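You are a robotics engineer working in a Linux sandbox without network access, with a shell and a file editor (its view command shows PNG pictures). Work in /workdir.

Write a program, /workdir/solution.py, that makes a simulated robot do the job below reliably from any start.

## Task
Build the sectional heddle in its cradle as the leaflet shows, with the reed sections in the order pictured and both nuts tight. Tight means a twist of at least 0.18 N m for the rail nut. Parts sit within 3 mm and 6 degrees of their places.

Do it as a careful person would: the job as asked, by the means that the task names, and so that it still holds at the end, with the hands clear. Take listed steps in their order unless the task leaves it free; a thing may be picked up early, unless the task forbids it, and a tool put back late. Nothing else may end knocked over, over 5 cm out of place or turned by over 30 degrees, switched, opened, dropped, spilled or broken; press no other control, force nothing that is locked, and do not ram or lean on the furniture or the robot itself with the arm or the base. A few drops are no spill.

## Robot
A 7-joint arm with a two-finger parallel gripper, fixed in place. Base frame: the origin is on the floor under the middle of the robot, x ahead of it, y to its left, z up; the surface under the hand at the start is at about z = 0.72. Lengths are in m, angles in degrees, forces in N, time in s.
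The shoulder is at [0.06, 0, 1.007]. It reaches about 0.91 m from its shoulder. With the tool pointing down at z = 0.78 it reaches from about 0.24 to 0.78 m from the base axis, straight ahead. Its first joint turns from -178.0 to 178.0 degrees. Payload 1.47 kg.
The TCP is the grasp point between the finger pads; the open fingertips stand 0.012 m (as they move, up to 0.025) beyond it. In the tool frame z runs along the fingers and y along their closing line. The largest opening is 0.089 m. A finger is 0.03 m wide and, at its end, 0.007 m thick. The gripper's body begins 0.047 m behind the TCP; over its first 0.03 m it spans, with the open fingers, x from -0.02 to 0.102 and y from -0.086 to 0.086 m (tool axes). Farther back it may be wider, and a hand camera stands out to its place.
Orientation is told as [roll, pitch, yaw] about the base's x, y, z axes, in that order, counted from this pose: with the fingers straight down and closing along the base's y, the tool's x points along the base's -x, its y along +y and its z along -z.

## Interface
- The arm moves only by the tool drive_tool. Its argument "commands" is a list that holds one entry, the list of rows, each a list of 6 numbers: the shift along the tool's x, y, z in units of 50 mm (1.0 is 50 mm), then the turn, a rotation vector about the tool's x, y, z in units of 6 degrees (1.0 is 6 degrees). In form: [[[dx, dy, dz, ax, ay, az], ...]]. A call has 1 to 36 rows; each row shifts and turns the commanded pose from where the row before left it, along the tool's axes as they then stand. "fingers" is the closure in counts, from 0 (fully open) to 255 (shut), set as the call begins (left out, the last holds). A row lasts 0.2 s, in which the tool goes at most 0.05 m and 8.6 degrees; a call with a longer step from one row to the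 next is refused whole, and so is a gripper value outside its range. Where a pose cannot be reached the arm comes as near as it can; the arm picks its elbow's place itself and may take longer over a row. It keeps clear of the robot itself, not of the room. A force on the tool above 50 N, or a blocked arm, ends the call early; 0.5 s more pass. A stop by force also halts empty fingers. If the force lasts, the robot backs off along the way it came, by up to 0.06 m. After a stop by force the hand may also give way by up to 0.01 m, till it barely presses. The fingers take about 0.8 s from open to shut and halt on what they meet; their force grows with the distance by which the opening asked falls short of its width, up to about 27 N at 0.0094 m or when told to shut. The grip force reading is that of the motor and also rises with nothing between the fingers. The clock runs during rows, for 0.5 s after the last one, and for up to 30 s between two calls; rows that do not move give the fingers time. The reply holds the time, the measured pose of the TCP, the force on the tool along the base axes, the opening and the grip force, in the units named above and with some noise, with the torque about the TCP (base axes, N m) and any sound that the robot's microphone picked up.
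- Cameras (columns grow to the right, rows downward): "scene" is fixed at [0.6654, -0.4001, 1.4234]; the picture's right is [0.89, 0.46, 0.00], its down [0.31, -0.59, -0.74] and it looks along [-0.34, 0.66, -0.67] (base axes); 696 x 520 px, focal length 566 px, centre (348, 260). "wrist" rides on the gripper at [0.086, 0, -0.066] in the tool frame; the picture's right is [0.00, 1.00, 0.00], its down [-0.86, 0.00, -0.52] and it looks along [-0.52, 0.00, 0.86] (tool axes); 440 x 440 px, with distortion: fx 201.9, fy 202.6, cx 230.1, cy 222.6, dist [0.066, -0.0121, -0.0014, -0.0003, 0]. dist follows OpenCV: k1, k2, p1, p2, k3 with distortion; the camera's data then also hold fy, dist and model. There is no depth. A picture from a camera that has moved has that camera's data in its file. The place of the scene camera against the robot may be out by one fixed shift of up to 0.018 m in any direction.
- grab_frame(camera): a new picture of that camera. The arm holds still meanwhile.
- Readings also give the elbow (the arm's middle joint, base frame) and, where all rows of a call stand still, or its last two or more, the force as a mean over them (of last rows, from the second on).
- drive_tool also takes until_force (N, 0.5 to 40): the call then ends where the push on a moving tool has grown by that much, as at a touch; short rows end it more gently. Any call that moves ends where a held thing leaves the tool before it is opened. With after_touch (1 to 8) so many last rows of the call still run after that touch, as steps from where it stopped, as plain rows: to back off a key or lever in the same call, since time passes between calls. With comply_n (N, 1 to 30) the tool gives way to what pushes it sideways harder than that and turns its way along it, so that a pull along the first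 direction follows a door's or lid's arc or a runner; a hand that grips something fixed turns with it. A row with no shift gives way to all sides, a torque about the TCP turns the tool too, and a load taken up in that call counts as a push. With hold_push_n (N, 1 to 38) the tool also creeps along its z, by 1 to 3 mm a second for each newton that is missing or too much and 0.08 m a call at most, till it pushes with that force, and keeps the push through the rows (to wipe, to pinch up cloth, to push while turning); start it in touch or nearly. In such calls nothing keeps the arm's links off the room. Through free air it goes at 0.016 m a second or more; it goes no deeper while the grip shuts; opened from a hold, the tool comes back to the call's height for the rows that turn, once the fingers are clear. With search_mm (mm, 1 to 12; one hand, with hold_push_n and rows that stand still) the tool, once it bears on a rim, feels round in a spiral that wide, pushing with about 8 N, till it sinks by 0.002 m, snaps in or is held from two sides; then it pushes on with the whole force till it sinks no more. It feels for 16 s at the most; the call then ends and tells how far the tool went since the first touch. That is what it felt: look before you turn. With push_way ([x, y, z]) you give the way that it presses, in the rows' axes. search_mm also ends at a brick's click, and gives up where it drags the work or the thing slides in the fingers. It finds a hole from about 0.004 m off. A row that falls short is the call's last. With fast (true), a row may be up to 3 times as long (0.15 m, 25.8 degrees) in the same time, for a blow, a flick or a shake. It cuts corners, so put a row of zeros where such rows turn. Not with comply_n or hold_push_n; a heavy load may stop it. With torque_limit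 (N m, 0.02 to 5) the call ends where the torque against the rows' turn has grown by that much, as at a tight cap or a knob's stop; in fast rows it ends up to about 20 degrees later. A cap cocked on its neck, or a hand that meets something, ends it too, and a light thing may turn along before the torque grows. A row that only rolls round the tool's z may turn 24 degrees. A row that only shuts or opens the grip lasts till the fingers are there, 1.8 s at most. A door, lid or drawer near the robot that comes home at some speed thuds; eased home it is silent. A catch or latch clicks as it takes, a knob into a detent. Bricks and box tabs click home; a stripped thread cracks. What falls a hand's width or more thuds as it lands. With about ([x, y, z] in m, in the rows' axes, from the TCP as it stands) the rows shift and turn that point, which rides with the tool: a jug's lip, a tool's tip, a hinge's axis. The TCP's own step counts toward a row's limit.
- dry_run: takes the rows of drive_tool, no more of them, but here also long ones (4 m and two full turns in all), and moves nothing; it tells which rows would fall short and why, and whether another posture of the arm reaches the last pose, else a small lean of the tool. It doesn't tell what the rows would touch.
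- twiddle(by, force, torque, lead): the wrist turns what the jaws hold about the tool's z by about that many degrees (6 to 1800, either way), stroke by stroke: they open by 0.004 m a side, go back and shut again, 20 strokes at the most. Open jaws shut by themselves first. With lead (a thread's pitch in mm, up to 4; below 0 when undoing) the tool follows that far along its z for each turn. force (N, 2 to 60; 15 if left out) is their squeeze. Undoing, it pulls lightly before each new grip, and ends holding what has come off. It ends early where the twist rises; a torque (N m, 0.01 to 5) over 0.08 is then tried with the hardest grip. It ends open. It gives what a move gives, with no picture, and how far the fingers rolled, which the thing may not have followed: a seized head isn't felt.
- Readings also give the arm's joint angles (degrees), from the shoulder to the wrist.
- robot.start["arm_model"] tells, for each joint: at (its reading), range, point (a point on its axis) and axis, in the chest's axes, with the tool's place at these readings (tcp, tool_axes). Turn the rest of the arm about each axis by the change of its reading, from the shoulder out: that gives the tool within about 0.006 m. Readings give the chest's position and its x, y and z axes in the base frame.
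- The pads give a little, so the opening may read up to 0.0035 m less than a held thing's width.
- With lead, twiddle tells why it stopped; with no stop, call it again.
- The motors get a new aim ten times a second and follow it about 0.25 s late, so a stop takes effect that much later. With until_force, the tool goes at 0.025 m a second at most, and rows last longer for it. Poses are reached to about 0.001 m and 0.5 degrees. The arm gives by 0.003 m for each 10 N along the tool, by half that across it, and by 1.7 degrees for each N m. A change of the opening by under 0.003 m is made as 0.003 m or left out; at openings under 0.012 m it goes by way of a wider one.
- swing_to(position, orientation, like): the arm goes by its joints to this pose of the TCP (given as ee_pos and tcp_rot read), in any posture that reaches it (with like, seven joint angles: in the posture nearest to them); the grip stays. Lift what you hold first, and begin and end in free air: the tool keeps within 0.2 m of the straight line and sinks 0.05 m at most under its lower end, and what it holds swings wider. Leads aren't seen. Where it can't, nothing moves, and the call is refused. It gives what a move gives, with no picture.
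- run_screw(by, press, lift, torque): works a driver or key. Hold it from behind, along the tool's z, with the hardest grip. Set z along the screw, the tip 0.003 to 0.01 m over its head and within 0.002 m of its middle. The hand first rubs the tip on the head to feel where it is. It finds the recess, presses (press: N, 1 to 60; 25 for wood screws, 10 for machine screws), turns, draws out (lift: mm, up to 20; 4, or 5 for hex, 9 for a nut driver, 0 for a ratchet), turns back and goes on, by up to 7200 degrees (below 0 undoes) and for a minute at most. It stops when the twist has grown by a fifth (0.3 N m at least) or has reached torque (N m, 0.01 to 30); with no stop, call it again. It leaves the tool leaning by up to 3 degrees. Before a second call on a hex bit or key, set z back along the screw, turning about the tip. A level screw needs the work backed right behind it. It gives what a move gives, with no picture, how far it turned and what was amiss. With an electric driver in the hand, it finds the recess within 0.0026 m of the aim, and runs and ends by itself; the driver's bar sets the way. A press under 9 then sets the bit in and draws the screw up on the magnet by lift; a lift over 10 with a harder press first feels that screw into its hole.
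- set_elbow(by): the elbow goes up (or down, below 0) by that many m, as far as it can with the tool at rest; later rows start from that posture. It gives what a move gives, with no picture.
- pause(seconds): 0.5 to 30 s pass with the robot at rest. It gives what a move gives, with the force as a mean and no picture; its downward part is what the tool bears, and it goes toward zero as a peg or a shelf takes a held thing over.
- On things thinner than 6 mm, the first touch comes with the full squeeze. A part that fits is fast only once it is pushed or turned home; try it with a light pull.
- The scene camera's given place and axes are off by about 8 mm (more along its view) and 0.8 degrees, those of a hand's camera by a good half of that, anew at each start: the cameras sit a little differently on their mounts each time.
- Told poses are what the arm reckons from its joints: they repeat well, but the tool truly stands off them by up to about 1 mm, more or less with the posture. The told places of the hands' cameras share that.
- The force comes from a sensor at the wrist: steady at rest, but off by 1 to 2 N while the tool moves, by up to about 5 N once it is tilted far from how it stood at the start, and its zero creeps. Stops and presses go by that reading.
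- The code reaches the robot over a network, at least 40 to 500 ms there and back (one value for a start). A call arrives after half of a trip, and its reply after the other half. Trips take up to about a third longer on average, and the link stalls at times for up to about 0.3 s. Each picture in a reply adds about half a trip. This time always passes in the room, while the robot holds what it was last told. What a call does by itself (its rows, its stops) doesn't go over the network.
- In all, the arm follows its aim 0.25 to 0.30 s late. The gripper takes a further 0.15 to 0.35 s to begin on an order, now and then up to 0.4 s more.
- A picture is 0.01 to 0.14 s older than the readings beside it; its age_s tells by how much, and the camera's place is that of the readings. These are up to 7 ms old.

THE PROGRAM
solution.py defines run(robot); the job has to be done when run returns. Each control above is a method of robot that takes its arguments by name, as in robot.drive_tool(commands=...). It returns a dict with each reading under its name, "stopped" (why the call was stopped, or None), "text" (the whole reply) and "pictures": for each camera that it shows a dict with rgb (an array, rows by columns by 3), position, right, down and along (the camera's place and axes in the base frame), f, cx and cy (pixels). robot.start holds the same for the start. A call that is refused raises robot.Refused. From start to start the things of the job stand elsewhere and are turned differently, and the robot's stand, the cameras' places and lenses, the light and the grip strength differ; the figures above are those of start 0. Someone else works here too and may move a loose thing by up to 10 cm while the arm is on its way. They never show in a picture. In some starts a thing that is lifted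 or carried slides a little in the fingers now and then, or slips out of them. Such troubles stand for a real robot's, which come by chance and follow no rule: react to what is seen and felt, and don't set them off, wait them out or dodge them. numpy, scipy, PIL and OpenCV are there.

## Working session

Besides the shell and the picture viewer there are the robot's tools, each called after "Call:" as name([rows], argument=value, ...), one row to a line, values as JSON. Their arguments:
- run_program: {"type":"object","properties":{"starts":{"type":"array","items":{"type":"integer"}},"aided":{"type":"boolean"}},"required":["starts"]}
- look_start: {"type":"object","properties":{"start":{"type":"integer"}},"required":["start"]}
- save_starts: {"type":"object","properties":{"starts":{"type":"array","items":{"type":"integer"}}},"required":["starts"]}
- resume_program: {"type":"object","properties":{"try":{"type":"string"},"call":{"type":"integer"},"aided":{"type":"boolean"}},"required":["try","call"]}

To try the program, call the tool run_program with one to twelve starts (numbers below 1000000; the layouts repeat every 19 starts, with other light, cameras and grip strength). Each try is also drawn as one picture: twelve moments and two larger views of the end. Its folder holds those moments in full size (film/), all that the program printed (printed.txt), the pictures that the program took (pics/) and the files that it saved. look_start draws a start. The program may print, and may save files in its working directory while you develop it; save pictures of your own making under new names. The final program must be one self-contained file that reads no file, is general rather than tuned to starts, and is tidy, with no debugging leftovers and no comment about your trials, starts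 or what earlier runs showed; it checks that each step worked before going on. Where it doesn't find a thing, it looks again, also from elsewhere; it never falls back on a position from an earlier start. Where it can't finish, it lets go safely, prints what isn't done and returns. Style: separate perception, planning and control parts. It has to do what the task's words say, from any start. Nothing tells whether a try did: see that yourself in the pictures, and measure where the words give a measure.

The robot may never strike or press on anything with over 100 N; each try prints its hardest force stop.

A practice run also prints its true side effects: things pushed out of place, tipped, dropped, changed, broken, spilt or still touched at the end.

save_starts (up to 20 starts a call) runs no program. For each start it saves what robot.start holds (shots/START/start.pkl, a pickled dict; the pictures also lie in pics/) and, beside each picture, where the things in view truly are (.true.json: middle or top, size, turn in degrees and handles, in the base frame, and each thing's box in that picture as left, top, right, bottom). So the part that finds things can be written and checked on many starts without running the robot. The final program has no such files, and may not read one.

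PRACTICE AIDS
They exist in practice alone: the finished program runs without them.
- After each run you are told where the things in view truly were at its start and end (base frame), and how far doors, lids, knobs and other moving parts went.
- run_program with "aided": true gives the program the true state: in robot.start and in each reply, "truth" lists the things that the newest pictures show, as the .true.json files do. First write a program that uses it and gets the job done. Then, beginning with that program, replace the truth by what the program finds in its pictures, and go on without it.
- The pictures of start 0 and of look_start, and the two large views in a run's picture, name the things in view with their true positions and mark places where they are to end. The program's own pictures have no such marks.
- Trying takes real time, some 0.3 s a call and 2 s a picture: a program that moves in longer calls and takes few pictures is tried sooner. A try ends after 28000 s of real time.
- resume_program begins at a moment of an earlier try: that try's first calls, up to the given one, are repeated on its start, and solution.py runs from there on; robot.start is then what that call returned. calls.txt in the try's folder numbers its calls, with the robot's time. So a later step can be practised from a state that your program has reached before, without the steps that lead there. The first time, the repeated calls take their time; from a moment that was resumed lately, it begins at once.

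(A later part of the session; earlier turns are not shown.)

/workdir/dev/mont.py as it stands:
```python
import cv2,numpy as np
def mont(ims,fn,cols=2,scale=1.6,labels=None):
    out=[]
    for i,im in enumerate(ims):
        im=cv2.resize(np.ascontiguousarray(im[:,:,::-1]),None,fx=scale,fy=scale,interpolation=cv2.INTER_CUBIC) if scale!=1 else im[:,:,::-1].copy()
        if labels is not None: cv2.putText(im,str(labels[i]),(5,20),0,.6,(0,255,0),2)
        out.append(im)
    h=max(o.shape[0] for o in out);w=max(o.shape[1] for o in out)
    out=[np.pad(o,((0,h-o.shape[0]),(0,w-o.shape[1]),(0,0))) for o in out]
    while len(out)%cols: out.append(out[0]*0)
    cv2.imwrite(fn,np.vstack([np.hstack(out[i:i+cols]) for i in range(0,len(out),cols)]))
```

```bash
cd /workdir && cat src/f_control.py
```

```text
# ======================================================================================
# Control: the arm
# ======================================================================================

STROKE = 110 * DEG


class Setback(Exception):
    """A step did not work out and has to be tried afresh."""


class Arm:
    """Moves the hand in base coordinates and takes pictures."""

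    def __init__(self, robot):
        self.robot, self.reply = robot, robot.start
        self.kinematics = Kinematics(robot.start)
        self.hand_camera, self.room_camera = Camera(True), Camera(False)
        self.aim, self.held_width = self.pose, None

    @property
    def pose(self):
        axes = Rotation.from_euler("xyz", self.reply["tcp_rot"], degrees=True).as_matrix()
        return frame(axes @ TOOL_DOWN[:3, :3], self.reply["ee_pos"])

    @property
    def gap(self):
        return float(np.clip(self.reply["finger_gap"], 0, FULL_OPENING))

    @property
    def force(self):
        return np.array(self.reply["wrist_force"])

    @property
    def torque(self):
        return np.array(self.reply["ft_torque"])

    @property
    def holding(self):
        return self.held_width is not None and abs(self.gap - self.held_width) < 3.5 * MM

    def drive(self, rows, **options):
        """One call. Tells whether it was stopped, and raises if that was not asked for or the load is gone."""
        try:
            self.reply = self.robot.drive_tool(commands=[np.round(rows, 6).tolist()], **options)
        except self.robot.Refused as refusal:
            raise Setback(f"a move was refused ({refusal})") from None
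        stopped = self.reply["stopped"]
        if self.held_width and not self.holding:
            self.aim = self.pose
            raise Setback("the part is not in the fingers")
        if stopped and not {"until_force", "hold_push_n", "torque_limit"} & set(options):
            self.aim = self.pose
            raise Setback(f"the move ended early ({stopped})")
        if not options and norm(self.force) > 15:
            self.aim = self.pose
            raise Setback("the hand presses on something")
        return bool(stopped)

    def follow(self, path, rest=0, **options):
        """Drives through the poses, one a row, then stands for some rows. Tells whether a touch ended it."""
        path = list(path)
        path += [path[-1] if path else self.aim] * rest
        while path:
            chunk, path = path[:36], path[36:]
            touched = self.drive([untwist(inv(a) @ b) / spreads(50, 50, 50, 6, 6, 6)
                                  for a, b in zip([self.aim] + chunk, chunk)], **options)
            start, self.aim = self.aim, chunk[-1]
            if touched:
                way = unit(self.aim[:3, 3] - start[:3, 3])
                self.aim = shift(*(way * (way @ (self.pose - self.aim)[:3, 3]))) @ self.aim
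            miss = untwist(inv(self.aim) @ self.pose)
            if norm(miss[:3]) > 6 * MM or norm(miss[3:]) > 2.5 * DEG:
                self.aim = self.pose
                if not options:
                    raise Setback("the arm falls short of its aim")
            if touched:
                return True
            path = [self.aim @ inv(chunk[-1]) @ pose for pose in path]
        return False

    def spin_to(self, target):
        """About what turn round the vertical leads to the target, the way that the last joint allows."""
        joints = self.kinematics.solve(target)
        if joints is None or distance(self.aim, target) + norm(turning(self.aim, target, 0)) * 0.1 < 0.03:
            return 0.0
        return self.kinematics.spin(np.array(self.reply["joint angles"]) * DEG, joints)

    def move(self, target, step=0.01, rest=0):
        self.follow(line(self.aim, target, step), rest)

    def rise(self, height, rest=0):
        self.move(shift(z=height) @ self.aim, 0.015, rest)

    def feel(self, targets, force, rest=0):
        """Slow straight moves that end at a touch. Tells whether they did."""
        path = []
        for start, end in zip([self.aim] + targets, targets):
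            count = int(np.ceil(distance(start, end) / (5 * MM)))
            path += poses_along(start, end, np.arange(1, count + 1) / count)
        return self.follow(path, rest, until_force=force)

    def sink(self, depth, force, rest=0):
        return self.feel([shift(z=-depth) @ self.aim], force, rest)

    def open(self, gap):
        counts = np.interp(gap / MM, [0, 18.8, 29.6, 36.8, 54, 71.6, 88.8], [255, 200, 170, 150, 100, 50, 0])
        self.held_width = None
        self.follow([], 3, fingers=int(round(counts)))

    def close(self, width):
        self.held_width = width
        self.follow([], 5, fingers=255)

    def twiddle(self, torque, pitch):
        """Turns a nut down its thread for a while, stroke by stroke."""
        self.held_width = None
        self.reply = self.robot.twiddle(by=1800, force=15, torque=torque, lead=pitch / MM)
        self.aim = self.pose

    def roll(self, angle, rows, **options):
        return self.follow([self.aim @ turn("z", angle * (k + 1) / rows) for k in range(rows)], **options)

    def wring(self, width, torque, rows):
        """One clockwise stroke with the hardest grip. Tells whether the torque was reached."""
        back = -(STROKE / 2 + self.reply["joint angles"][6] * DEG)
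        self.roll(back, 1 + int(abs(back) / (20 * DEG)), rest=2)
        self.close(width)
        reached = self.roll(STROKE, rows, torque_limit=torque)
        self.open(width + 12 * MM)
        return reached

    def swing(self, target):
        """Rises, goes to a pose high over the table and arrives with the elbow up and the wrist bent down."""
        target = self.kinematics.drawn_in(shift(z=CRUISE_HEIGHT - target[2, 3]) @ target)
        joints = self.kinematics.solve(target)
        angles = Rotation.from_matrix(target[:3, :3] @ TOOL_DOWN[:3, :3].T).as_euler("xyz", degrees=True)
        with contextlib.suppress(Setback):
            self.move(self.kinematics.drawn_in(shift(z=max(0, CRUISE_HEIGHT - self.aim[2, 3])) @ self.aim), 0.015)
        if abs(bearing_of(target) - bearing_of(self.aim)) > 90 * DEG:
            self.swing(lookout_pose((bearing_of(target) + bearing_of(self.aim)) / 2))
        with contextlib.suppress(self.robot.Refused):
            if joints is not None:
                self.reply = self.robot.swing_to(position=target[:3, 3].tolist(), orientation=angles.tolist(),
                                                 like=(joints / DEG).tolist())
                self.aim = self.pose
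        self.follow(line(self.aim, target, 0.03, self.spin_to(target)), 1)

    def raise_elbow(self):
        """The elbow wanders sideways over many moves; this puts it back on top."""
        if abs(self.reply["joint angles"][2]) > 30:
            print("   elbow", self.reply["joint angles"], self.reply["elbow"], self.reply["ee_pos"])  # DEV
            self.reply = self.robot.set_elbow(by=0.3)
            print("   elbow", self.reply["joint angles"], self.reply["elbow"], self.reply["ee_pos"], self.reply["time"])  # DEV

    def look(self):
        """A picture from the hand. The moves that follow are reckoned from the pose that it tells."""
        view = View(self.robot.grab_frame(camera="wrist")["pictures"]["wrist"], self.hand_camera, self.gap)
        self.aim = view.tool
        return view

    def look_from_room(self):
        return View(self.robot.grab_frame(camera="scene")["pictures"]["scene"], self.room_camera, self.gap, self.pose)


# ======================================================================================
# Control: handling the parts
# ======================================================================================

HOVER, DRAG_FORCE = 3.5 * MM, 4
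TIGHT_TORQUE, AMPLE_TORQUE, THREAD_PITCH = 0.18, 0.23, 1 * MM
NUDGES = [(0, 0, 0), (0, 0, 0), (1, 0, 0), (-1, 0, 0), (0, 1, 0), (0, -1, 0), (0, 0, 1), (0, 0, -1),
          (1, 1, 0), (-1, -1, 0), (1, -1, 0), (-1, 1, 0), (2, 0, 0), (-2, 0, 0)]


class Handler:
    """Picks parts up and fits them to their seats, by sight and by touch."""

    def __init__(self, arm, bench, planner):
        self.arm, self.bench, self.planner = arm, bench, planner
        self.hold = self.way_back = None

    def travel(self, target, rest=4):
        """Goes over all things to the target, or to a pose straight above it."""
        arm, step = self.arm, 0.025 if self.hold else 0.033
        cloud = hand_cloud(round(arm.gap + 1 * MM, 3))
        if self.hold:
            cloud = np.vstack([cloud, moved(self.hold.part.pose, self.hold.part.shape.cloud) + (0, 0, 5 * MM)])
        arm.follow(self.planner.terrain().route(arm.aim, target, step, arm.spin_to(target), cloud), rest)

    def tour(self, poses):
        """Takes a picture from each pose, or from as near to it as the arm gets."""
        views = []
        for pose in poses:
            self.travel(self.arm.kinematics.drawn_in(pose), rest=5)
            self.arm.raise_elbow()
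            views.append(self.arm.look())
        return views

    def watch(self):
        view = self.arm.look()
        self.hold.update(view, self.bench.parts)
        return view

    def approach(self, part, grip):
        """Goes near the grip's pose on a part, and checks the part's place from there."""
        overlap = self.planner.terrain().overlap(moved(self.arm.aim, grip.cloud), 4 * MM)
        if overlap > 0:
            self.arm.rise(overlap)
        self.arm.open(grip.opening)
        back = way_in(part.pose @ grip.tool)
        self.travel(shift(*back * 45 * MM) @ part.pose @ grip.tool)
        self.arm.raise_elbow()
        if not self.bench.confirm(part, [self.arm.look()], AT_KNOWN_HEIGHT):
            self.bench.parts.remove(part)
            raise Setback(f"the {part.name} is not where it was")
        near = shift(*back * 35 * MM) @ part.pose @ grip.tool
        self.arm.move(shift(z=max(0, self.arm.aim[2, 3] - near[2, 3] - 10 * MM)) @ near)
        return near

    def reach(self, part, grip):
        """Brings the open fingers round a part and closes them. A grip that fails is not tried again."""
        near, target = self.approach(part, grip), part.pose @ grip.tool
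        try:
            if self.arm.feel([near, target], 6):
                if distance(self.arm.aim, target) > 2 * MM:
                    raise Setback(f"the fingers met something on the way to the {part.name}")
                self.arm.rise(1.5 * MM)
            self.arm.close(grip.width)
        except Setback:
            self.planner.failed_poses.append(target)
            self.bench.parts.remove(part)
            raise

    def pick(self, part, grip):
        arm = self.arm
        self.reach(part, grip)
        cradle, socket = self.bench.shaped(CRADLE)[0], {REED: TENON, POST: PEG_HEIGHT}.get(part.shape, 0.0)
        home = Seat(part.name, part.shape, cradle, inv(cradle.pose) @ part.pose, socket * part.standing)
        self.way_back = Plan(part, grip, home, np.eye(4), np.eye(4))
        if home.guided and part.shape is POST:
            self.bench.parts.append(Part("peg", PEG, part.pose))
        view = arm.look()
        print("   closed", arm.gap, untwist(inv(part.pose @ grip.tool) @ view.tool) / U)  # DEV
        self.hold = Hold(part, grip, view.tool)
        self.hold.update(view, self.bench.parts)
        arm.rise(30 * MM, 3)
        self.watch()

    def aim(self, plan, offset, tolerance):
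        """Looks and corrects till the held part is at this offset from its seat."""
        swivel = np.clip(tolerance / plan.part.shape.ends.max(), 0.15 * DEG, 0.6 * DEG)
        for gain in 1.0, 0.7, 0.7, 0.7, 0.7, None:
            view = self.watch()
            self.bench.confirm(plan.seat.base, [view], NEARLY_KNOWN)
            miss = untwist(inv(offset) @ plan.offset_at(view.tool))
            print("   miss", miss / U)  # DEV
            miss[3:] *= np.abs(miss[3:]) > [0.7 * DEG, max(swivel, 0.4 * DEG), swivel]
            if gain is None or (norm(miss[:2]) < tolerance and abs(miss[2]) < 3 * tolerance and not miss[3:].any()):
                return
            place = plan.seat.pose @ offset
            self.arm.move(place @ inv(twist(gain * miss)) @ inv(place) @ view.tool, rest=2)

    def heights_left(self, plan):
        """How far the two ends of the held part are above its seat."""
        offset = plan.offset_at(self.watch().tool)
        print("   left", untwist(offset) / U, self.arm.reply["wrist_force"], self.arm.reply["ft_torque"])  # DEV
        return moved(offset, plan.part.shape.ends)[:, 2]

    def bring(self, plan):
        """Carries the held part to just over its seat. A long part keeps higher, as its ends may droop."""
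        arm, height = self.arm, plan.seat.guided + 12 * MM + 0.09 * plan.part.shape.ends.max()
        self.travel(plan.tool_at(plan.aside @ shift(z=height)))
        reached = plan.offset_at(arm.aim)[2, 3]
        if reached > height + 20 * MM:
            self.aim(plan, plan.aside @ shift(z=reached), 1.5 * MM)
            arm.feel([plan.tool_at(plan.aside @ shift(z=height))], 5, rest=2)
        self.bench.confirm(plan.seat.base, [self.watch()], AT_KNOWN_HEIGHT)
        arm.move(plan.tool_at(shift(z=height - 5 * MM)))
        arm.move(plan.tool_at(shift(z=plan.seat.guided + HOVER)), rest=2)

    def enter(self, plan):
        """Feels the held part past the rim of its seat and presses it home; a nut goes as far as its thread.
        Tells the height left, or None if it is held up. A rail that lands with one end on the rim twists the
        wrist. Slides along a part and the droop of its ends are hard to see, so one that is well in and goes no
        further is taken to be home."""
        arm, shape, torque = self.arm, plan.part.shape, self.arm.torque
        arm.sink(HOVER + 8 * MM, 5, rest=1)
        left = self.heights_left(plan)
        if left.max() > plan.seat.guided - 4 * MM or (shape in RAILS and norm(arm.torque - torque) > 0.22):
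            return None
        for force in 6, 12, 20:
            arm.sink(left.max() + 5 * MM, force)
            left = self.heights_left(plan)
            if shape is NUT:
                return left.max()
            if left.max() < (2 * MM if force == 6 else 9 * MM if shape is REED else 4.5 * MM):
                return 0.0
            if np.ptp(left) > 9 * MM:
                break
        return None

    def draw_off(self, plan):
        """Lifts the held part off its seat. A cocked rail jams, so it is first levelled about its higher end."""
        offset = plan.offset_at(self.arm.aim)
        left = moved(offset, plan.part.shape.ends)[:, 2]
        if plan.part.shape in RAILS:
            self.arm.move(plan.tool_at(upright(*offset[:2, 3], left.max(), heading(offset))), 3 * MM)
        self.arm.rise(plan.seat.guided + HOVER - plan.offset_at(self.arm.aim)[2, 3], 3)

    def insert(self, plan):
        """Fits the held part and tells the height left. Where it is held up, it tries a little aside."""
        self.bring(plan)
        for x, y, swivel in np.array(NUDGES) * (1.8 * MM if plan.part.shape is REED else 1.1 * MM):
            self.aim(plan, upright(x, y, plan.seat.guided + HOVER, swivel / STUD_X), 0.6 * MM)
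            weight = -self.arm.force[2]
            left = self.enter(plan)
            if left is not None:
                return left
            self.draw_off(plan)
            print("   drawn off", weight, self.arm.force)  # DEV
            if -self.arm.force[2] > weight + 1.5:
                self.way_back = None
                raise Setback(f"the {plan.part.name} is stuck in its seat")
        raise Setback(f"the {plan.part.name} does not go in")

    def set_down(self, plan):
        """Lowers the held part on a spot that does not guide it. Tells the height left."""
        self.travel(shift(z=25 * MM) @ plan.tool_at())
        self.watch()
        self.arm.move(shift(z=max(20 * MM, self.arm.aim[2, 3] - plan.tool_at()[2, 3])) @ plan.tool_at())
        self.arm.feel([shift(z=-5 * MM) @ plan.tool_at()], 4)
        self.arm.rise(1 * MM)
        return 0.0

    def place(self, plan):
        left = self.insert(plan) if plan.seat.guided else self.set_down(plan)
        plan.part.pose, plan.part.held = shift(z=left) @ plan.seat.pose, False
        self.hold = None

    def drag(self, drag):
        """Presses lightly on a part and takes it along. It has to be found anew afterwards."""
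        arm, part = self.arm, drag.part
        near = self.approach(part, drag)
        arm.feel([near, shift(z=-6 * MM) @ part.pose @ drag.tool], DRAG_FORCE)
        self.bench.parts.remove(part)
        arm.follow(line(arm.aim, shift(*drag.way) @ arm.aim, 2.5 * MM), hold_push_n=DRAG_FORCE, push_way=(-arm.aim[2, :3]).tolist())
        arm.aim = arm.pose
        arm.rise(40 * MM)

    def tip(self, fork):
        """Stands the studded rail up by a stud, and draws that end back from what it has toppled off.
        It has to be found anew afterwards."""
        arm, rail = self.arm, fork.part
        near = self.approach(rail, fork)
        *rolling, drawn_back = [rail.pose @ tool for tool in fork.tools]
        self.planner.failed_poses.append(rolling[0])
        self.bench.parts.remove(rail)
        if not arm.feel([near, *rolling], 8):
            arm.close(2 * STUD_RADIUS)
            arm.feel([drawn_back], 8)
            arm.sink(25 * MM, 4)
            arm.open(fork.opening)
        arm.move(shift(*way_in(arm.aim) * 80 * MM) @ arm.aim)

    def withdraw(self, part, grip):
        """Lets go, backs off and checks that the part has stayed."""
        self.bench.parts.remove(part)
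        self.arm.open(grip.opening)
        for rise in 45 * MM, 30 * MM:
            self.arm.rise(rise, 3)
            if self.bench.shows(part, [self.arm.look()]):
                return self.bench.parts.append(part)
        raise Setback(f"the {part.name} did not stay in place")

    def wring_tight(self, grip):
        """Tells whether the nut is felt to be tight. Weak fingers slip short of the ample torque, but each
        further slow stroke still adds to the margin."""
        if not any(self.arm.wring(grip.width, TIGHT_TORQUE, 14) for _ in range(10)):
            return False
        for _ in range(10):
            if self.arm.wring(grip.width, AMPLE_TORQUE, 36):
                break
        return True

    def screw(self, nut, seat, grip):
        """Turns the nut between the fingers down till it is tight."""
        arm = self.arm
        for _ in range(6):
            arm.twiddle(AMPLE_TORQUE, THREAD_PITCH)
            print("   twiddle", arm.reply["fingers rolled"], arm.reply["strokes"])  # DEV
            nut.pose = seat.pose @ shift(z=1.5 * MM)
            if not self.bench.confirm(nut, [arm.look()], ON_THREAD):
                raise Setback("the nut is not on its stud")
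            print("   nut at", untwist(inv(seat.pose) @ nut.pose) / U, untwist(inv(seat.pose) @ arm.aim @ inv(grip.tool)) / U)  # DEV
            height = max(0.0, (inv(seat.pose) @ nut.pose)[2, 3])
            nut.pose = seat.pose @ shift(z=height)
            place = upright(*nut.pose[:3, 3], heading(arm.aim) - heading(grip.tool))
            arm.move(shift(z=1.5 * MM) @ place @ grip.tool, rest=2)
            if height < 1.5 * MM and self.wring_tight(grip):
                nut.pose, nut.tight = seat.pose, True
                return
        raise Setback("the nut does not get tight")

    def let_go(self):
        """Puts a part that is still held back where it came from, or else lowers it, and frees the hand."""
        arm = self.arm
        with contextlib.suppress(Setback):
            if self.hold and arm.holding and self.way_back:
                self.place(self.way_back)
        with contextlib.suppress(Setback):
            if self.hold and arm.holding:
                arm.sink(0.2, 5)
        if self.hold:
            self.bench.parts.remove(self.hold.part)
        self.hold = None
        with contextlib.suppress(Setback):
            arm.open(min(max(arm.gap, arm.held_width or 0) + 12 * MM * bool(arm.held_width), FULL_OPENING))
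            arm.rise(max(0.0, self.bench.origin[2, 3] + 0.19 - arm.aim[2, 3]))
```

```bash
cd /workdir && cat src/g_job.py; cat dev/build.py; cat dev/x_rec.py dev/x_res.py dev/x_seed.py; cat dev/short.sh dev/t_case.py dev/t_stock.py dev/ed.py
```

```text
# ======================================================================================
# The job
# ======================================================================================

SURVEYS, STEPS = 14, 50


class Builder:
    def __init__(self, robot):
        self.arm = Arm(robot)
        self.bench = self.planner = self.handler = None
        self.searches = 0

    def find_cradle(self):
        """Spots the cradle from the room's camera, or else from the hand at several bearings."""
        arm = self.arm
        cradle = spot_cradle(View(arm.robot.start["pictures"]["scene"], arm.room_camera, arm.gap, arm.pose))
        for bearing in 50, 0, -50, -100, 100:
            if cradle is None:
                arm.swing(lookout_pose(bearing * DEG))
                cradle = next((x for x in map(spot_cradle, (arm.look_from_room(), arm.look())) if x is not None), None)
        if cradle is None:
            raise Setback("the cradle is not in sight")
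        self.bench = Bench(cradle)
        self.planner = Planner(arm.kinematics, self.bench)
        self.handler = Handler(arm, self.bench, self.planner)

    def survey(self, variant):
        """Looks the table over, from other places for each variant, and takes stock. A part that several
        searches do not find may lie under another one, so the work then goes on as far as it can."""
        if not self.bench or not self.bench.shaped(CRADLE):
            self.find_cradle()
        poses = survey_poses(self.bench.origin, variant)
        self.arm.swing(poses[0])
        self.bench.take_stock(self.handler.tour(poses), BORNE_OUT - 0.055 * min(self.searches, 3))
        print("survey", len(REC.log), untwist(self.arm.hand_camera.error) / U)  # DEV
        print([(part.name, *(untwist(inv(self.bench.origin) @ part.pose) / U)[[0, 1, 2]].round().astype(int).tolist(), round(float(getattr(part, "share", 0)), 2), *np.round(part.tint if part.shape is REED else []).astype(int).tolist()) for part in self.bench.parts])  # DEV
        missing = self.bench.missing()
        self.searches = self.searches + 1 if missing else 0
        if 0 < self.searches < 4 or {"cradle", "leaflet"} & set(missing):
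            raise Setback("not found: " + ", ".join(missing))

    def carry_out(self, plan):
        print("   grip", plan.part.name, round(heading(inv(self.bench.origin) @ plan.part.pose @ plan.grip.tool) / DEG), round(heading(plan.turned @ plan.grip.tool) / DEG), round(plan.grip.tilt / DEG), plan.grip.tool[:3, 3] / MM, "to", untwist(inv(self.bench.origin) @ plan.seat.pose) / U)  # DEV
        self.handler.pick(plan.part, plan.grip)
        self.handler.place(plan)
        if plan.seat.guided and plan.grip in STRAIGHT_NUT_GRIPS:
            self.handler.screw(plan.part, plan.seat, plan.grip)
        self.handler.withdraw(plan.part, plan.grip)

    def stage_nuts(self):
        """Moves nuts that could not be gripped straight at the end to where they can."""
        for nut in self.bench.loose("nut"):
            plan = self.planner.awkward(nut) and self.planner.relocation(nut, self.arm.aim)
            if plan:
                print("relocating", len(REC.log), plan.seat.on_base[:2, 3])  # DEV
                self.carry_out(plan)

    def fill(self, seat):
        """Takes one step toward filling the seat. A part that has fallen is seen to before its twin."""
        self.stage_nuts()
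        print(seat.name, self.arm.reply["time"], len(REC.log))  # DEV
        for part in sorted(self.bench.loose(seat.name), key=lambda part: (part.standing, distance(part.pose, seat.pose))):
            print("fallen", untwist(inv(self.bench.origin) @ part.pose) / U) if not part.standing else None  # DEV
            step = self.planner.next_step(part, seat, self.arm.aim)
            if isinstance(step, Drag):
                print("drag", step.way @ self.bench.origin[:3, :3] / MM)  # DEV
                self.handler.drag(step)
                raise Setback(f"the {part.name} had to be dragged clear")
            if isinstance(step, Fork):
                self.handler.tip(step)
                raise Setback(f"the {part.name} had to be stood up")
            if step:
                return self.carry_out(step)
        raise Setback(f"no way was found to bring the {seat.name} to its place")

    def tighten(self, nut, seat):
        """Finishes a nut that is on its stud already."""
        grip = next(self.planner.usable(STRAIGHT_NUT_GRIPS, nut.pose, self.planner.terrain(nut)), [None])[0]
        if not grip:
            raise Setback("no way was found to grip the nut on its stud")
        self.handler.reach(nut, grip)
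        self.handler.screw(nut, seat, grip)
        self.handler.withdraw(nut, grip)

    def undone(self):
        """The empty seats in the leaflet's order, then those with a slack nut; each with what sits there."""
        pairs = [(seat, self.bench.occupant(seat)) for seat in self.bench.seats()]
        return ([(seat, part) for seat, part in pairs if not part]
                + [(seat, part) for seat, part in pairs if part and part.shape is NUT and not part.tight])

    def inspect(self):
        """The names of the heddle's parts that a last look does not bear out."""
        views = self.handler.tour(inspection_poses(self.bench.origin))
        self.arm.rise(80 * MM)
        return [seat.name for seat in self.bench.seats() if not self.bench.bears_out(seat, views)]

    def build(self):
        """Works through the seats step by step. The table is surveyed at first and after each setback."""
        surveys, informed = 0, False
        for _ in range(STEPS):
            try:
                if not informed:
                    surveys += 1
                    self.survey(surveys - 1)
                    informed = True
                if not self.undone():
                    doubts = ", ".join(self.inspect())
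                    print(f"Fitted, but not borne out at the end: {doubts}." if doubts else "The heddle is built and tight.")
                    return
                seat, part = self.undone()[0]
                self.tighten(part, seat) if part else self.fill(seat)
            except Setback as setback:
                print(f"Setback: {setback}.")
                print(len(REC.log))  # DEV
                informed = False
                if self.handler:
                    self.handler.let_go()
                if surveys == SURVEYS:
                    break
        names = [seat.name for seat, _ in self.undone()] if self.bench and self.bench.seats() else ["everything"]
        print("Not done:", ", ".join(names) or "the last check")


def run(robot):
    Builder(robot).build()
import sys,glob
src=''.join(open(f).read() for f in sorted(glob.glob('/workdir/src/*.py')))
if not sys.argv[1:]: src=''.join(l for l in src.splitlines(True) if not l.rstrip().endswith('# DEV'))
src=src.rstrip()+'\n'
for extra in sys.argv[1:]:
    src+='\n\n'+open(f'/workdir/dev/x_{extra}.py').read()
compile(src,'s','exec')
open('/workdir/solution.py','w').write(src)
print(len(src.splitlines()),'lines')
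import pickle as _pk, time as _time, traceback as _tb, resource as _rs
np.set_printoptions(precision=2,suppress=True,linewidth=220)
CALLS=1300
class _Rec:
    def __init__(s,robot):
        s._r=robot; s.start=robot.start; s.Refused=robot.Refused; s.log=[]; s.f=open('log.stream','wb'); s.put(('start',{},robot.start))
    def put(s,x): s.log.append(0); _pk.dump(x,s.f); s.f.flush()
    def __getattr__(s,name):
        f=getattr(s._r,name)
        def call(**k):
            if len(s.log)>CALLS: raise RuntimeError('call cap')
            try: r=f(**k)
            except s.Refused as e:
                s.put((name,k,str(e))); print('   REFUSED',name,e); raise
            s.put((name,k,r))
            if r.get('stopped'): print('   [%d] %s stopped: %s F=%s'%(len(s.log)-1,name,r['stopped'],r.get('wrist_force')))
            return r
        return call
_run=run
def run(robot):
    rec=_Rec(robot); globals()['REC']=rec
    t=_time.process_time()
    import contextlib
    with open('out.txt','w',buffering=1) as out:
        try:
            with contextlib.redirect_stdout(out): _run(rec)
        except Exception: print(_tb.format_exc()[-600:]); out.write(_tb.format_exc())
    print(' | '.join(l[:70].strip() for l in open('out.txt') if l.startswith(('Setback','The hed','Not done','Fitted'))))
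    print('cpu %.0f'%(_time.process_time()-t),'calls',len(rec.log),'peak MB',_rs.getrusage(0).ru_maxrss//1024)
_MODEL={'at': [75.61, 0.76, 1.64, 106.72, -0.03, 72.56, -102.82], 'range': [[-175.0, 175.0], [-116.0, 118.0], [-175.0, 175.0], [-3.0, 181.0], [-175.0, 175.0], [-95.0, 178.0], [-175.0, 175.0]], 'point': [[0.06, 0.0, 0.0], [0.06, 0.0, 0.0], [0.061, 0.0038, 0.293], [0.0725, 0.055, 0.2923], [0.1498, 0.3963, 0.2634], [0.1498, 0.3963, 0.2634], [0.1665, 0.4704, 0.1663]], 'axis': [[0.0, 0.0, 1.0], [-0.9686, 0.2485, 0.0], [0.0033, 0.0128, 0.9999], [-0.9754, 0.2207, 0.0004], [0.2104, 0.9304, -0.3003], [-0.9754, 0.2205, -0.0002], [0.0, -0.0006, -1.0]], 'slides': [False, False, False, False, False, False, False], 'tcp': [0.1665, 0.4703, 0.0165], 'tool_axes': [[-1.0, -0.0015, 0.0], [-0.0015, 1.0, -0.0006], [0.0, -0.0006, -1.0]]}
_run0=run
class _Res:
    def __init__(s,robot):
        s._r=robot;s.Refused=robot.Refused
        s.start=dict(robot.pause(seconds=0.5));s.start['arm_model']=_MODEL;s.start['pictures']=robot.grab_frame(camera='scene')['pictures']
    def __getattr__(s,n): return getattr(s._r,n)
def run(robot): _run0(_Res(robot))
_search=Bench.search
def _s(self,shapes,views):
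    first=not self.parts
    _search(self,shapes,views)
    if first and self.shaped(CRADLE):
        c=self.shaped(CRADLE)[0];c.pose=facing_robot(c.pose);self.origin=c.pose
        T=[t for n,k,r in REC.log if isinstance(r,dict) for t in r.get('truth',[])]
        for i in range(12):
            s=self.seats()[i];m=moved(s.pose,s.shape.middle)
            if any(s.name in t['name'] and norm(np.array(t['centre'])-m)<.004 for t in T):
                p=Part(s.name,s.shape,s.pose);p.tint=np.array(TINTS[s.name],float);p.tight=True;self.parts.append(p);print('seeded',s.name)
Bench.search=_s
#!/bin/bash
# short.sh RUN pattern nlines [extra exclude]
f=/workdir/runs/$1/out.txt; n=$(grep -n -- "$2" $f | head -1 | cut -d: -f1)
sed -n "$n,\$p" $f | sed 's/drive_tool stopped: stopped in row/T/; s/the force on the tool changed by as much as was asked; the commanded pose now lies on the row.s line, as far along as the tool got//' | grep -v "confirm studded rail 0.0\|elbow\|confirm \(cradle\|rack\|red\)\|hold.*\]  \[${4}" | python3 -c "
import sys,re
for l in sys.stdin:
    l=l.rstrip()
    if l.startswith('[('): l='stock '+' '.join('%s%s'%(a,b.replace(' ','')) for a,b in re.findall(r'\(.(${5:-nut})., ([^)]*)\)',l))
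    print(l[:150])" | head -$3
"""t_case RUN first last : pickle views + bench before the survey"""
from replay import *
def case(run,first,last):
    import lib
    from cases import shape_of
    G,b=replay(run,first)
    arm,L,V=lib.load(run);arm.hand_camera.error=b.arm.hand_camera.error
    views=[V[i] for i in V if first<=i<=last and V[i].camera.on_hand]
    B=lib.Bench(b.bench.origin)
    for p in b.bench.parts:
        if not p.held: q=lib.Part(p.name,shape_of(p.name),p.pose);q.tint=p.tint;B.parts.append(q)
    pickle.dump((views,[(p.name,p.pose,p.tint) for p in B.parts],B.origin),open(f'/workdir/dev/C_{run}_{first}.pkl','wb'))
    print(run,len(views),B.missing())
if __name__=='__main__': case(sys.argv[1],int(sys.argv[2]),int(sys.argv[3]))
from cases import *
from lib import *
def bench_case(f):
    views,P,o=pickle.load(open(f,'rb'));b=Bench(o)
    for n,p,t in P: q=Part(n,shape_of(n),p);q.tint=t;b.parts.append(q)
    return views,b
if __name__=='__main__':
  import io,contextlib
  for f in sys.argv[1:]:
    views,b=bench_case(f);old=list(b.parts);t=time.time()
    with contextlib.redirect_stdout(io.StringIO()): b.take_stock(views)
    print(f,'%.0fs'%(time.time()-t),b.missing(),[(p.name,(moved(inv(b.origin),p.centre)/MM).round(),round(lean(p.pose)/DEG),round(float(p.share),2),p.tint.round()) for p in b.parts if p not in old and p.tint is not None])
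def sub(f,a,b,n=1):
    f='/workdir/src/'+{'a':'a_head','b':'b_models','c':'c_vision','d':'d_scene','e':'e_plan','f':'f_control','g':'g_job'}[f]+'.py'
    s=open(f).read(); assert s.count(a)>=1,(f,a); open(f,'w').write(s.replace(a,b) if n==0 else s.replace(a,b,n))
def between(f,a,b,new):
    f='/workdir/src/'+{'a':'a_head','b':'b_models','c':'c_vision','d':'d_scene','e':'e_plan','f':'f_control','g':'g_job'}[f]+'.py'
    s=open(f).read(); i=s.index(a); j=s.index(b,i) if b else len(s); open(f,'w').write(s[:i]+new+s[j:])
```

```bash
cd /workdir && ls runs/036_start68 runs/036_start68/film | head -40; grep -n "Setback\|^survey" runs/036_start68/out.txt | head -40; cat dev/t_pics.py dev/lib.py dev/cases.py dev/replay.py; df -h /workdir | tail -1
```

```text
runs/036_start68:
calls.txt
film
film.png
log.pkl
out.txt
pics
printed.txt
solution.py

runs/036_start68/film:
00_0s.png
01_38s.png
02_93s.png
03_123s.png
04_183s.png
05_283s.png
06_458s.png
07_648s.png
08_912s.png
09_1090s.png
10_1273s.png
11_1448s.png
4:survey 29 [-5.84 -2.46  7.09 -0.02  0.56 -0.44]
62:Setback: the part is not in the fingers.
83:survey 121 [-5.84 -2.46  7.09 -0.02  0.56 -0.44]
85:Setback: not found: white reed.
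106:survey 151 [-5.84 -2.46  7.09 -0.02  0.56 -0.44]
108:Setback: not found: white reed.
131:survey 181 [-5.84 -2.46  7.09 -0.02  0.56 -0.44]
133:Setback: not found: white reed.
154:survey 211 [-5.84 -2.46  7.09 -0.02  0.56 -0.44]
244:Setback: no way was found to bring the white reed to its place.
261:survey 324 [-5.84 -2.46  7.09 -0.02  0.56 -0.44]
264:Setback: no way was found to bring the white reed to its place.
280:survey 354 [-5.84 -2.46  7.09 -0.02  0.56 -0.44]
283:Setback: no way was found to bring the white reed to its place.
299:survey 384 [-5.84 -2.46  7.09 -0.02  0.56 -0.44]
302:Setback: no way was found to bring the white reed to its place.
319:survey 414 [-5.84 -2.46  7.09 -0.02  0.56 -0.44]
322:Setback: no way was found to bring the white reed to its place.
339:survey 444 [-5.84 -2.46  7.09 -0.02  0.56 -0.44]
342:Setback: no way was found to bring the white reed to its place.
359:survey 474 [-5.84 -2.46  7.09 -0.02  0.56 -0.44]
362:Setback: no way was found to bring the white reed to its place.
378:survey 504 [-5.84 -2.46  7.09 -0.02  0.56 -0.44]
381:Setback: no way was found to bring the white reed to its place.
398:survey 534 [-5.84 -2.46  7.09 -0.02  0.56 -0.44]
401:Setback: no way was found to bring the white reed to its place.
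418:survey 564 [-5.84 -2.46  7.09 -0.02  0.56 -0.44]
421:Setback: no way was found to bring the white reed to its place.
import pickle,sys,numpy as np,cv2
L=pickle.load(open(f'/workdir/runs/{sys.argv[1]}/log.pkl','rb'))
ims=[]
for i in range(int(sys.argv[2]),int(sys.argv[3])+1):
    n,k,r=L[i]
    if n=='grab_frame' and 'wrist' in r['pictures']:
        im=np.array(r['pictures']['wrist']['rgb'],np.uint8)[...,::-1].copy();cv2.putText(im,str(i),(5,20),0,.7,(0,0,255),2);ims.append(im)
ims=ims[::1+(len(ims)-1)//8]
while len(ims)>4 and len(ims)%4: ims.append(ims[0]*0)
cv2.imwrite('/workdir/v/v.png',np.vstack([np.hstack(ims[k:k+4]) for k in range(0,len(ims),4)]))
import sys,glob,pickle,json,os,time
sys.path.insert(0,'/workdir/dev')
from mont import mont
exec(compile(''.join(open(f).read() for f in sorted(glob.glob('/workdir/src/*.py'))),'/workdir/dev/_all.py','exec'))
open('/workdir/dev/_all.py','w').write(''.join(open(f).read() for f in sorted(glob.glob('/workdir/src/*.py'))))
np.set_printoptions(precision=2,suppress=True,linewidth=200)
def draw(view,parts,s=2,allparts=None,crop=None):
    im=cv2.resize(view.rgb,None,fx=s,fy=s,interpolation=cv2.INTER_CUBIC)
    for p in parts:
        for o in outlines(p,[view],allparts or parts):
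            px,n,_=o.drawn();off,c=o.measure(1.)
            for q,f,k,w in zip(px,off,c,o.weights):
                col=(0,255,0) if abs(f)<.5 and k>2 else (0,200,255) if abs(f)<1 and k>2 else (255,0,255)
                cv2.circle(im,tuple(((q+.5)*s-.5).round().astype(int).tolist()),1 if s>2 else 0,col,-1)
    if crop is not None: im=im[crop[1]*s:crop[3]*s,crop[0]*s:crop[2]*s]
    return im
def pv(T): 
    v=untwist(T);return np.r_[v[:3]*1000,v[3:]/DEG]
def truth(start):
    L=[]
    for c in ['scene','wrist']:
        L+=[((t['name'],tuple(t['centre'])),t) for t in json.load(open(f'/workdir/shots/{start}/pics/000_{c}.true.json'))['things']]
    return list(dict(L).values())
class Fake: pass
def load(run):
    L=pickle.load(open(f'/workdir/runs/{run}/log.pkl','rb'));r=Fake();r.start=L[0][2];arm=Arm(r);V={}
    for i,(n,k,rep) in enumerate(L):
        if isinstance(rep,str): continue
        if n=='grab_frame':
            c=k['camera'];V[i]=View(rep['pictures'][c],arm.hand_camera if c=='wrist' else arm.room_camera,arm.gap,arm.pose)
        elif 'ee_pos' in rep: arm.reply=rep
    return arm,L,V
from lib import *
SH={'reed':REED,'post':POST,'nut':NUT,'cradle':CRADLE,'rack':RACK,'leaflet':LEAFLET,'peg':PEG,'studded rail':STUDDED_RAIL,'grooved rail':GROOVED_RAIL}
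def shape_of(n): return SH.get(n) or SH[n.split()[-1]]
KEY={'post':'end post','nut':'rail nut'}
def cases(run):
    arm,L,V=load(run);C=pickle.load(open(f'/workdir/runs/{run}/cases.pkl','rb'));out=[]
    for c in C:
        arm.hand_camera.error=c['error'];b=Bench(c['origin'])
        for n,p,t in c['parts']:
            q=Part(n,shape_of(n),p);q.tint=t;b.parts.append(q)
        views=[V[i] for i in range(c['first'],c['last']) if i in V]
        T={}
        for i in range(c['first'],c['last']):
            for t in L[i][2].get('truth',[]) if isinstance(L[i][2],dict) else []:
                if KEY.get(c['name'],c['name']) in t['name']: T[tuple(np.round(t['centre'],2))]=t
        old=[o['truth'] for o in out if o['truth']]
        same=[moved(p.pose,p.shape.cloud.mean(0)) for p in b.parts if p.name==c['name']]+[np.array(o['centre']) for o in old]
        T=[t for t in T.values() if all(norm(np.array(t['centre'])-s)>.02 for s in same)]
        out.append(dict(run=run,name=c['name'],at=c['at'],bench=b,views=views,truth=T[0] if T else None))
    return out
RUNS=[f'013_start{s}' for s in (0,3,5,8)]+[f'014_start{s}' for s in (0,2,5,7,8)]
def close_views(c,n=2,half=.085):
    p=np.array(c['truth']['centre']);ok=[]
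    for v in c['views']:
        px=v.project(p[None])[0];d=norm(v.pose[:3,3]-p)
        if v.inside(px,50) and px[1]<330 and not v.hidden(p[None]+(0,0,.01),c['bench'].parts)[0]: ok.append((d,v,px))
    ok.sort(key=lambda x:x[0]);return ok[:n]
def crop(im,px,r,s=1,out=300):
    M=np.array([[1,0,-(px[0]-r)*s],[0,1,-(px[1]-r)*s]],float)*out/(2*r*s)
    return cv2.warpAffine(im,M,(out,out),flags=cv2.INTER_CUBIC)
if __name__=='__main__':
    ims=[];lab=[]
    for run in RUNS[:4]:
        for k,c in enumerate(cases(run)):
            t=c['truth'];o=inv(c['bench'].origin)
            if not t: print(run,k,c['name'],'no truth');continue
            print(run,k,c['name'],'at',moved(o,c['at'][:3,3])/MM,'->',moved(o,t['centre'])/MM,t['tilt'],t['foot_top_z'])
            if 'reed' in c['name']:
                cv=close_views(c)
                for d,v,px in (cv+cv)[:2]: ims.append(crop(v.rgb,px,.085*202/d));lab.append(f'{run[-1]}.{k}')
    mont(ims,'/workdir/v/v.png',6,1,lab)
import pickle,sys,io,contextlib,copy,numpy as np,cv2,os
class Stop(BaseException): pass
class Replay:
    class Refused(Exception): pass
    def __init__(s,L,until,hook=None): s.L=L;s.i=0;s.start=L[0][2];s.until=until;s.log=[0];s.hook=hook
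    def __getattr__(s,name):
        def call(**k):
            if s.hook: s.hook(s.i)
            s.i+=1;s.log.append(0)
            if s.i>s.until or s.i>=len(s.L): raise Stop
            n,kk,r=s.L[s.i]
            assert n==name,(s.i,n,name)
            if isinstance(r,str): raise s.Refused(r)
            return r
        return call
def replay(run,until,hook=None,src=None,quiet=True,patch=None):
    """runs the run's own solution on its log; returns (globals, builder)"""
    code=open(src or f'/workdir/runs/{run}/solution.py').read().split('import pickle as _pk')[0]
    G={'__name__':'sol'};exec(compile(code,src or f'/workdir/runs/{run}/solution.py','exec'),G)
    np.set_printoptions(precision=2,suppress=True,linewidth=220)
    L=pickle.load(open(f'/workdir/runs/{run}/log.pkl','rb'))
    r=Replay(L,until);G['REC']=r
    if patch: patch(G)
    b=G['Builder'](r)
    look=b.arm.look;b.views={}
    def look2(*a,**k):
        v=look(*a,**k);b.views[r.i]=v;return v
    b.arm.look=look2
    r.hook=(lambda i:hook(i,b,G)) if hook else None
    try:
        with contextlib.redirect_stdout(io.StringIO() if quiet else sys.stdout): b.build()
    except Stop: pass
    return G,b
def draw(G,view,parts,s=2,allparts=None,crop=None):
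    im=cv2.resize(view.rgb,None,fx=s,fy=s,interpolation=cv2.INTER_CUBIC)
    for p in parts:
        for o in G['outlines'](p,[view],allparts or parts):
            px,n,_=o.drawn();off,c=o.measure(1.)
            for q,f,k,w in zip(px,off,c,o.weights):
                col=(0,255,0) if abs(f)<.5 and k>2 else (0,200,255) if abs(f)<1 and k>2 else (255,0,255)
                cv2.circle(im,tuple(((q+.5)*s-.5).round().astype(int).tolist()),2 if s>5 else 1 if s>2 else 0,col,-1)
    if crop is not None: im=im[crop[1]*s:crop[3]*s,crop[0]*s:crop[2]*s]
    return im
/dev/vda        252G   12G   70G  15% /
```

```bash
cd /workdir && sed -n 50,85p runs/036_start68/out.txt | cut -c1-900; python3 dev/t_pics.py 036_start68 104 116
```

```text
   left [-0.76 -0.63  6.85 -0.29 -0.01  0.02] [0.2, -0.1, -0.2] [0.01, 0.01, 0.0]
   [76] drive_tool stopped: stopped in row 3: the force on the tool changed by as much as was asked; the commanded pose now lies on the row's line, as far along as the tool got F=[0.1, 0.3, 0.0]
   hold [ 0.75 -0.75  0.  ]  [-0.06  0.29  0.65] [ 0.04 -0.73  0.   -0.29  0.01  0.02]
   left [-0.28 -0.58  0.04 -0.47  0.09  0.02] [0.1, 0.3, 0.0] [0.09, -0.02, -0.01]
   shows blue reed 0.68 [-0.2  -0.16 -0.03  0.07 -0.17  0.14] 
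white reed 146.2 81
   grip white reed -180 180 0 [  0.     0.   107.16] to [68.94  0.36 19.41  0.05  0.   -0.01]
   confirm white reed 0.69 [-0.4   0.06  0.    0.01 -0.    0.32] 
   closed 0.0079 [-0.24  0.2  -0.09 -0.12 -0.03  0.14]
   hold [-0.75  0.    0.  ]  [-0.08  0.5   0.63] [-0.12 -0.45 -0.   -0.08 -0.03  0.01]
   hold [0. 0. 0.]  [-0.07  0.59  0.74] [-0.08 -0.8  -0.   -0.3   0.04 -0.04]
   [90] drive_tool stopped: stopped in row 9: the held thing left the tool; the commanded pose is now the measured one F=[-0.3, -0.1, 0.0]
Setback: the part is not in the fingers.
91
   elbow [51.1, 18.6, 41.3, 104.8, -14.0, 61.5, 52.8] [0.1149, 0.1232, 1.2721] [0.08, 0.5364, 0.9295]
   elbow [76.5, 14.7, 12.6, 105.2, -3.7, 60.4, 45.8] [0.078, 0.123, 1.2771] [0.0797, 0.536, 0.9296] 222.6
   confirm cradle 0.73 [-0.45 -0.51  0.01 -0.    0.    0.03] 
   confirm rack 0.74 [-0.09 -0.09 -0.03 -0.01 -0.01 -0.05] 
   confirm rack 0.79 [-0.1  -0.21 -0.   -0.    0.01  0.04] 
   confirm post 0.9 [-0.11 -0.07  0.    0.    0.    0.  ] 
   confirm post 0.71 [ 0.04 -0.43 -0.    0.01 -0.    0.19] 
   confirm nut 0.89 [-0.25 -0.36 -0.    0.    0.    0.  ] 
   confirm nut 0.8 [-0.28  0.32 -0.    0.    0.    0.  ] 
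   confirm red reed 0.53 [ 0.05 -0.09 -0.   -0.01 -0.   -0.23] 
   confirm red reed 0.53 [ 0.2  -0.07  0.   -0.01 -0.   -0.29] wide
   confirm yellow reed 0.56 [-0.21 -0.23  0.    0.    0.   -0.68] 
   confirm yellow reed 0.56 [-0.21 -0.23  0.    0.    0.   -0.72] wide
   confirm red reed 0.7 [ 0.18  0.15 -0.01 -0.01  0.   -0.08] 
   confirm white reed 0.67 [-0.02 -0.33  0.01 -0.01  0.    0.26] 
   confirm yellow reed 0.62 [ 0.03 -0.04  0.    0.01  0.   -0.07] 
   confirm yellow reed 0.61 [ 0.02 -0.07  0.    0.01  0.   -0.04] wide
   confirm blue reed 0.64 [-0.01 -0.18  0.01 -0.01 -0.    0.07] 
   confirm blue reed 0.64 [-0.05 -0.18  0.01 -0.01 -0.    0.08] wide
survey 121 [-5.84 -2.46  7.09 -0.02  0.56 -0.44]
[('cradle', 0, 0, 0, 0.73), ('leaflet', 0, 142, -1, 0.0), ('rack', 265, -22, 0, 0.72), ('rack', -265, -22, 0, 0.65), ('post', -371, 30, 0, 0.81), ('post', 370, 30, 1, 0.69), ('nut', 386, -58, 0, 0.81), ('nut', -189, -164, 0, 0.8), ('red reed', -265, -60, 3, 0.62, 76, 53), ('yellow reed', 265, -60, 3, 0.59, 10, 59), ('red reed', 265, 15, 2, 0.58, 57, 52), ('white reed', -265, 90, 3, 0.58, 3, 17), ('yellow reed', -265, -135, 3, 0.58, 13, 70), ('blue reed', -265, 15, 3, 0.54, 6, -45), ('studded rail', 0, 0, 8, 0.84), ('blue reed', 115, 0, 19, 0.67, 5, -35), ('grooved rail', 39, -127, 1, 0.88)]
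Setback: not found: white reed.
```

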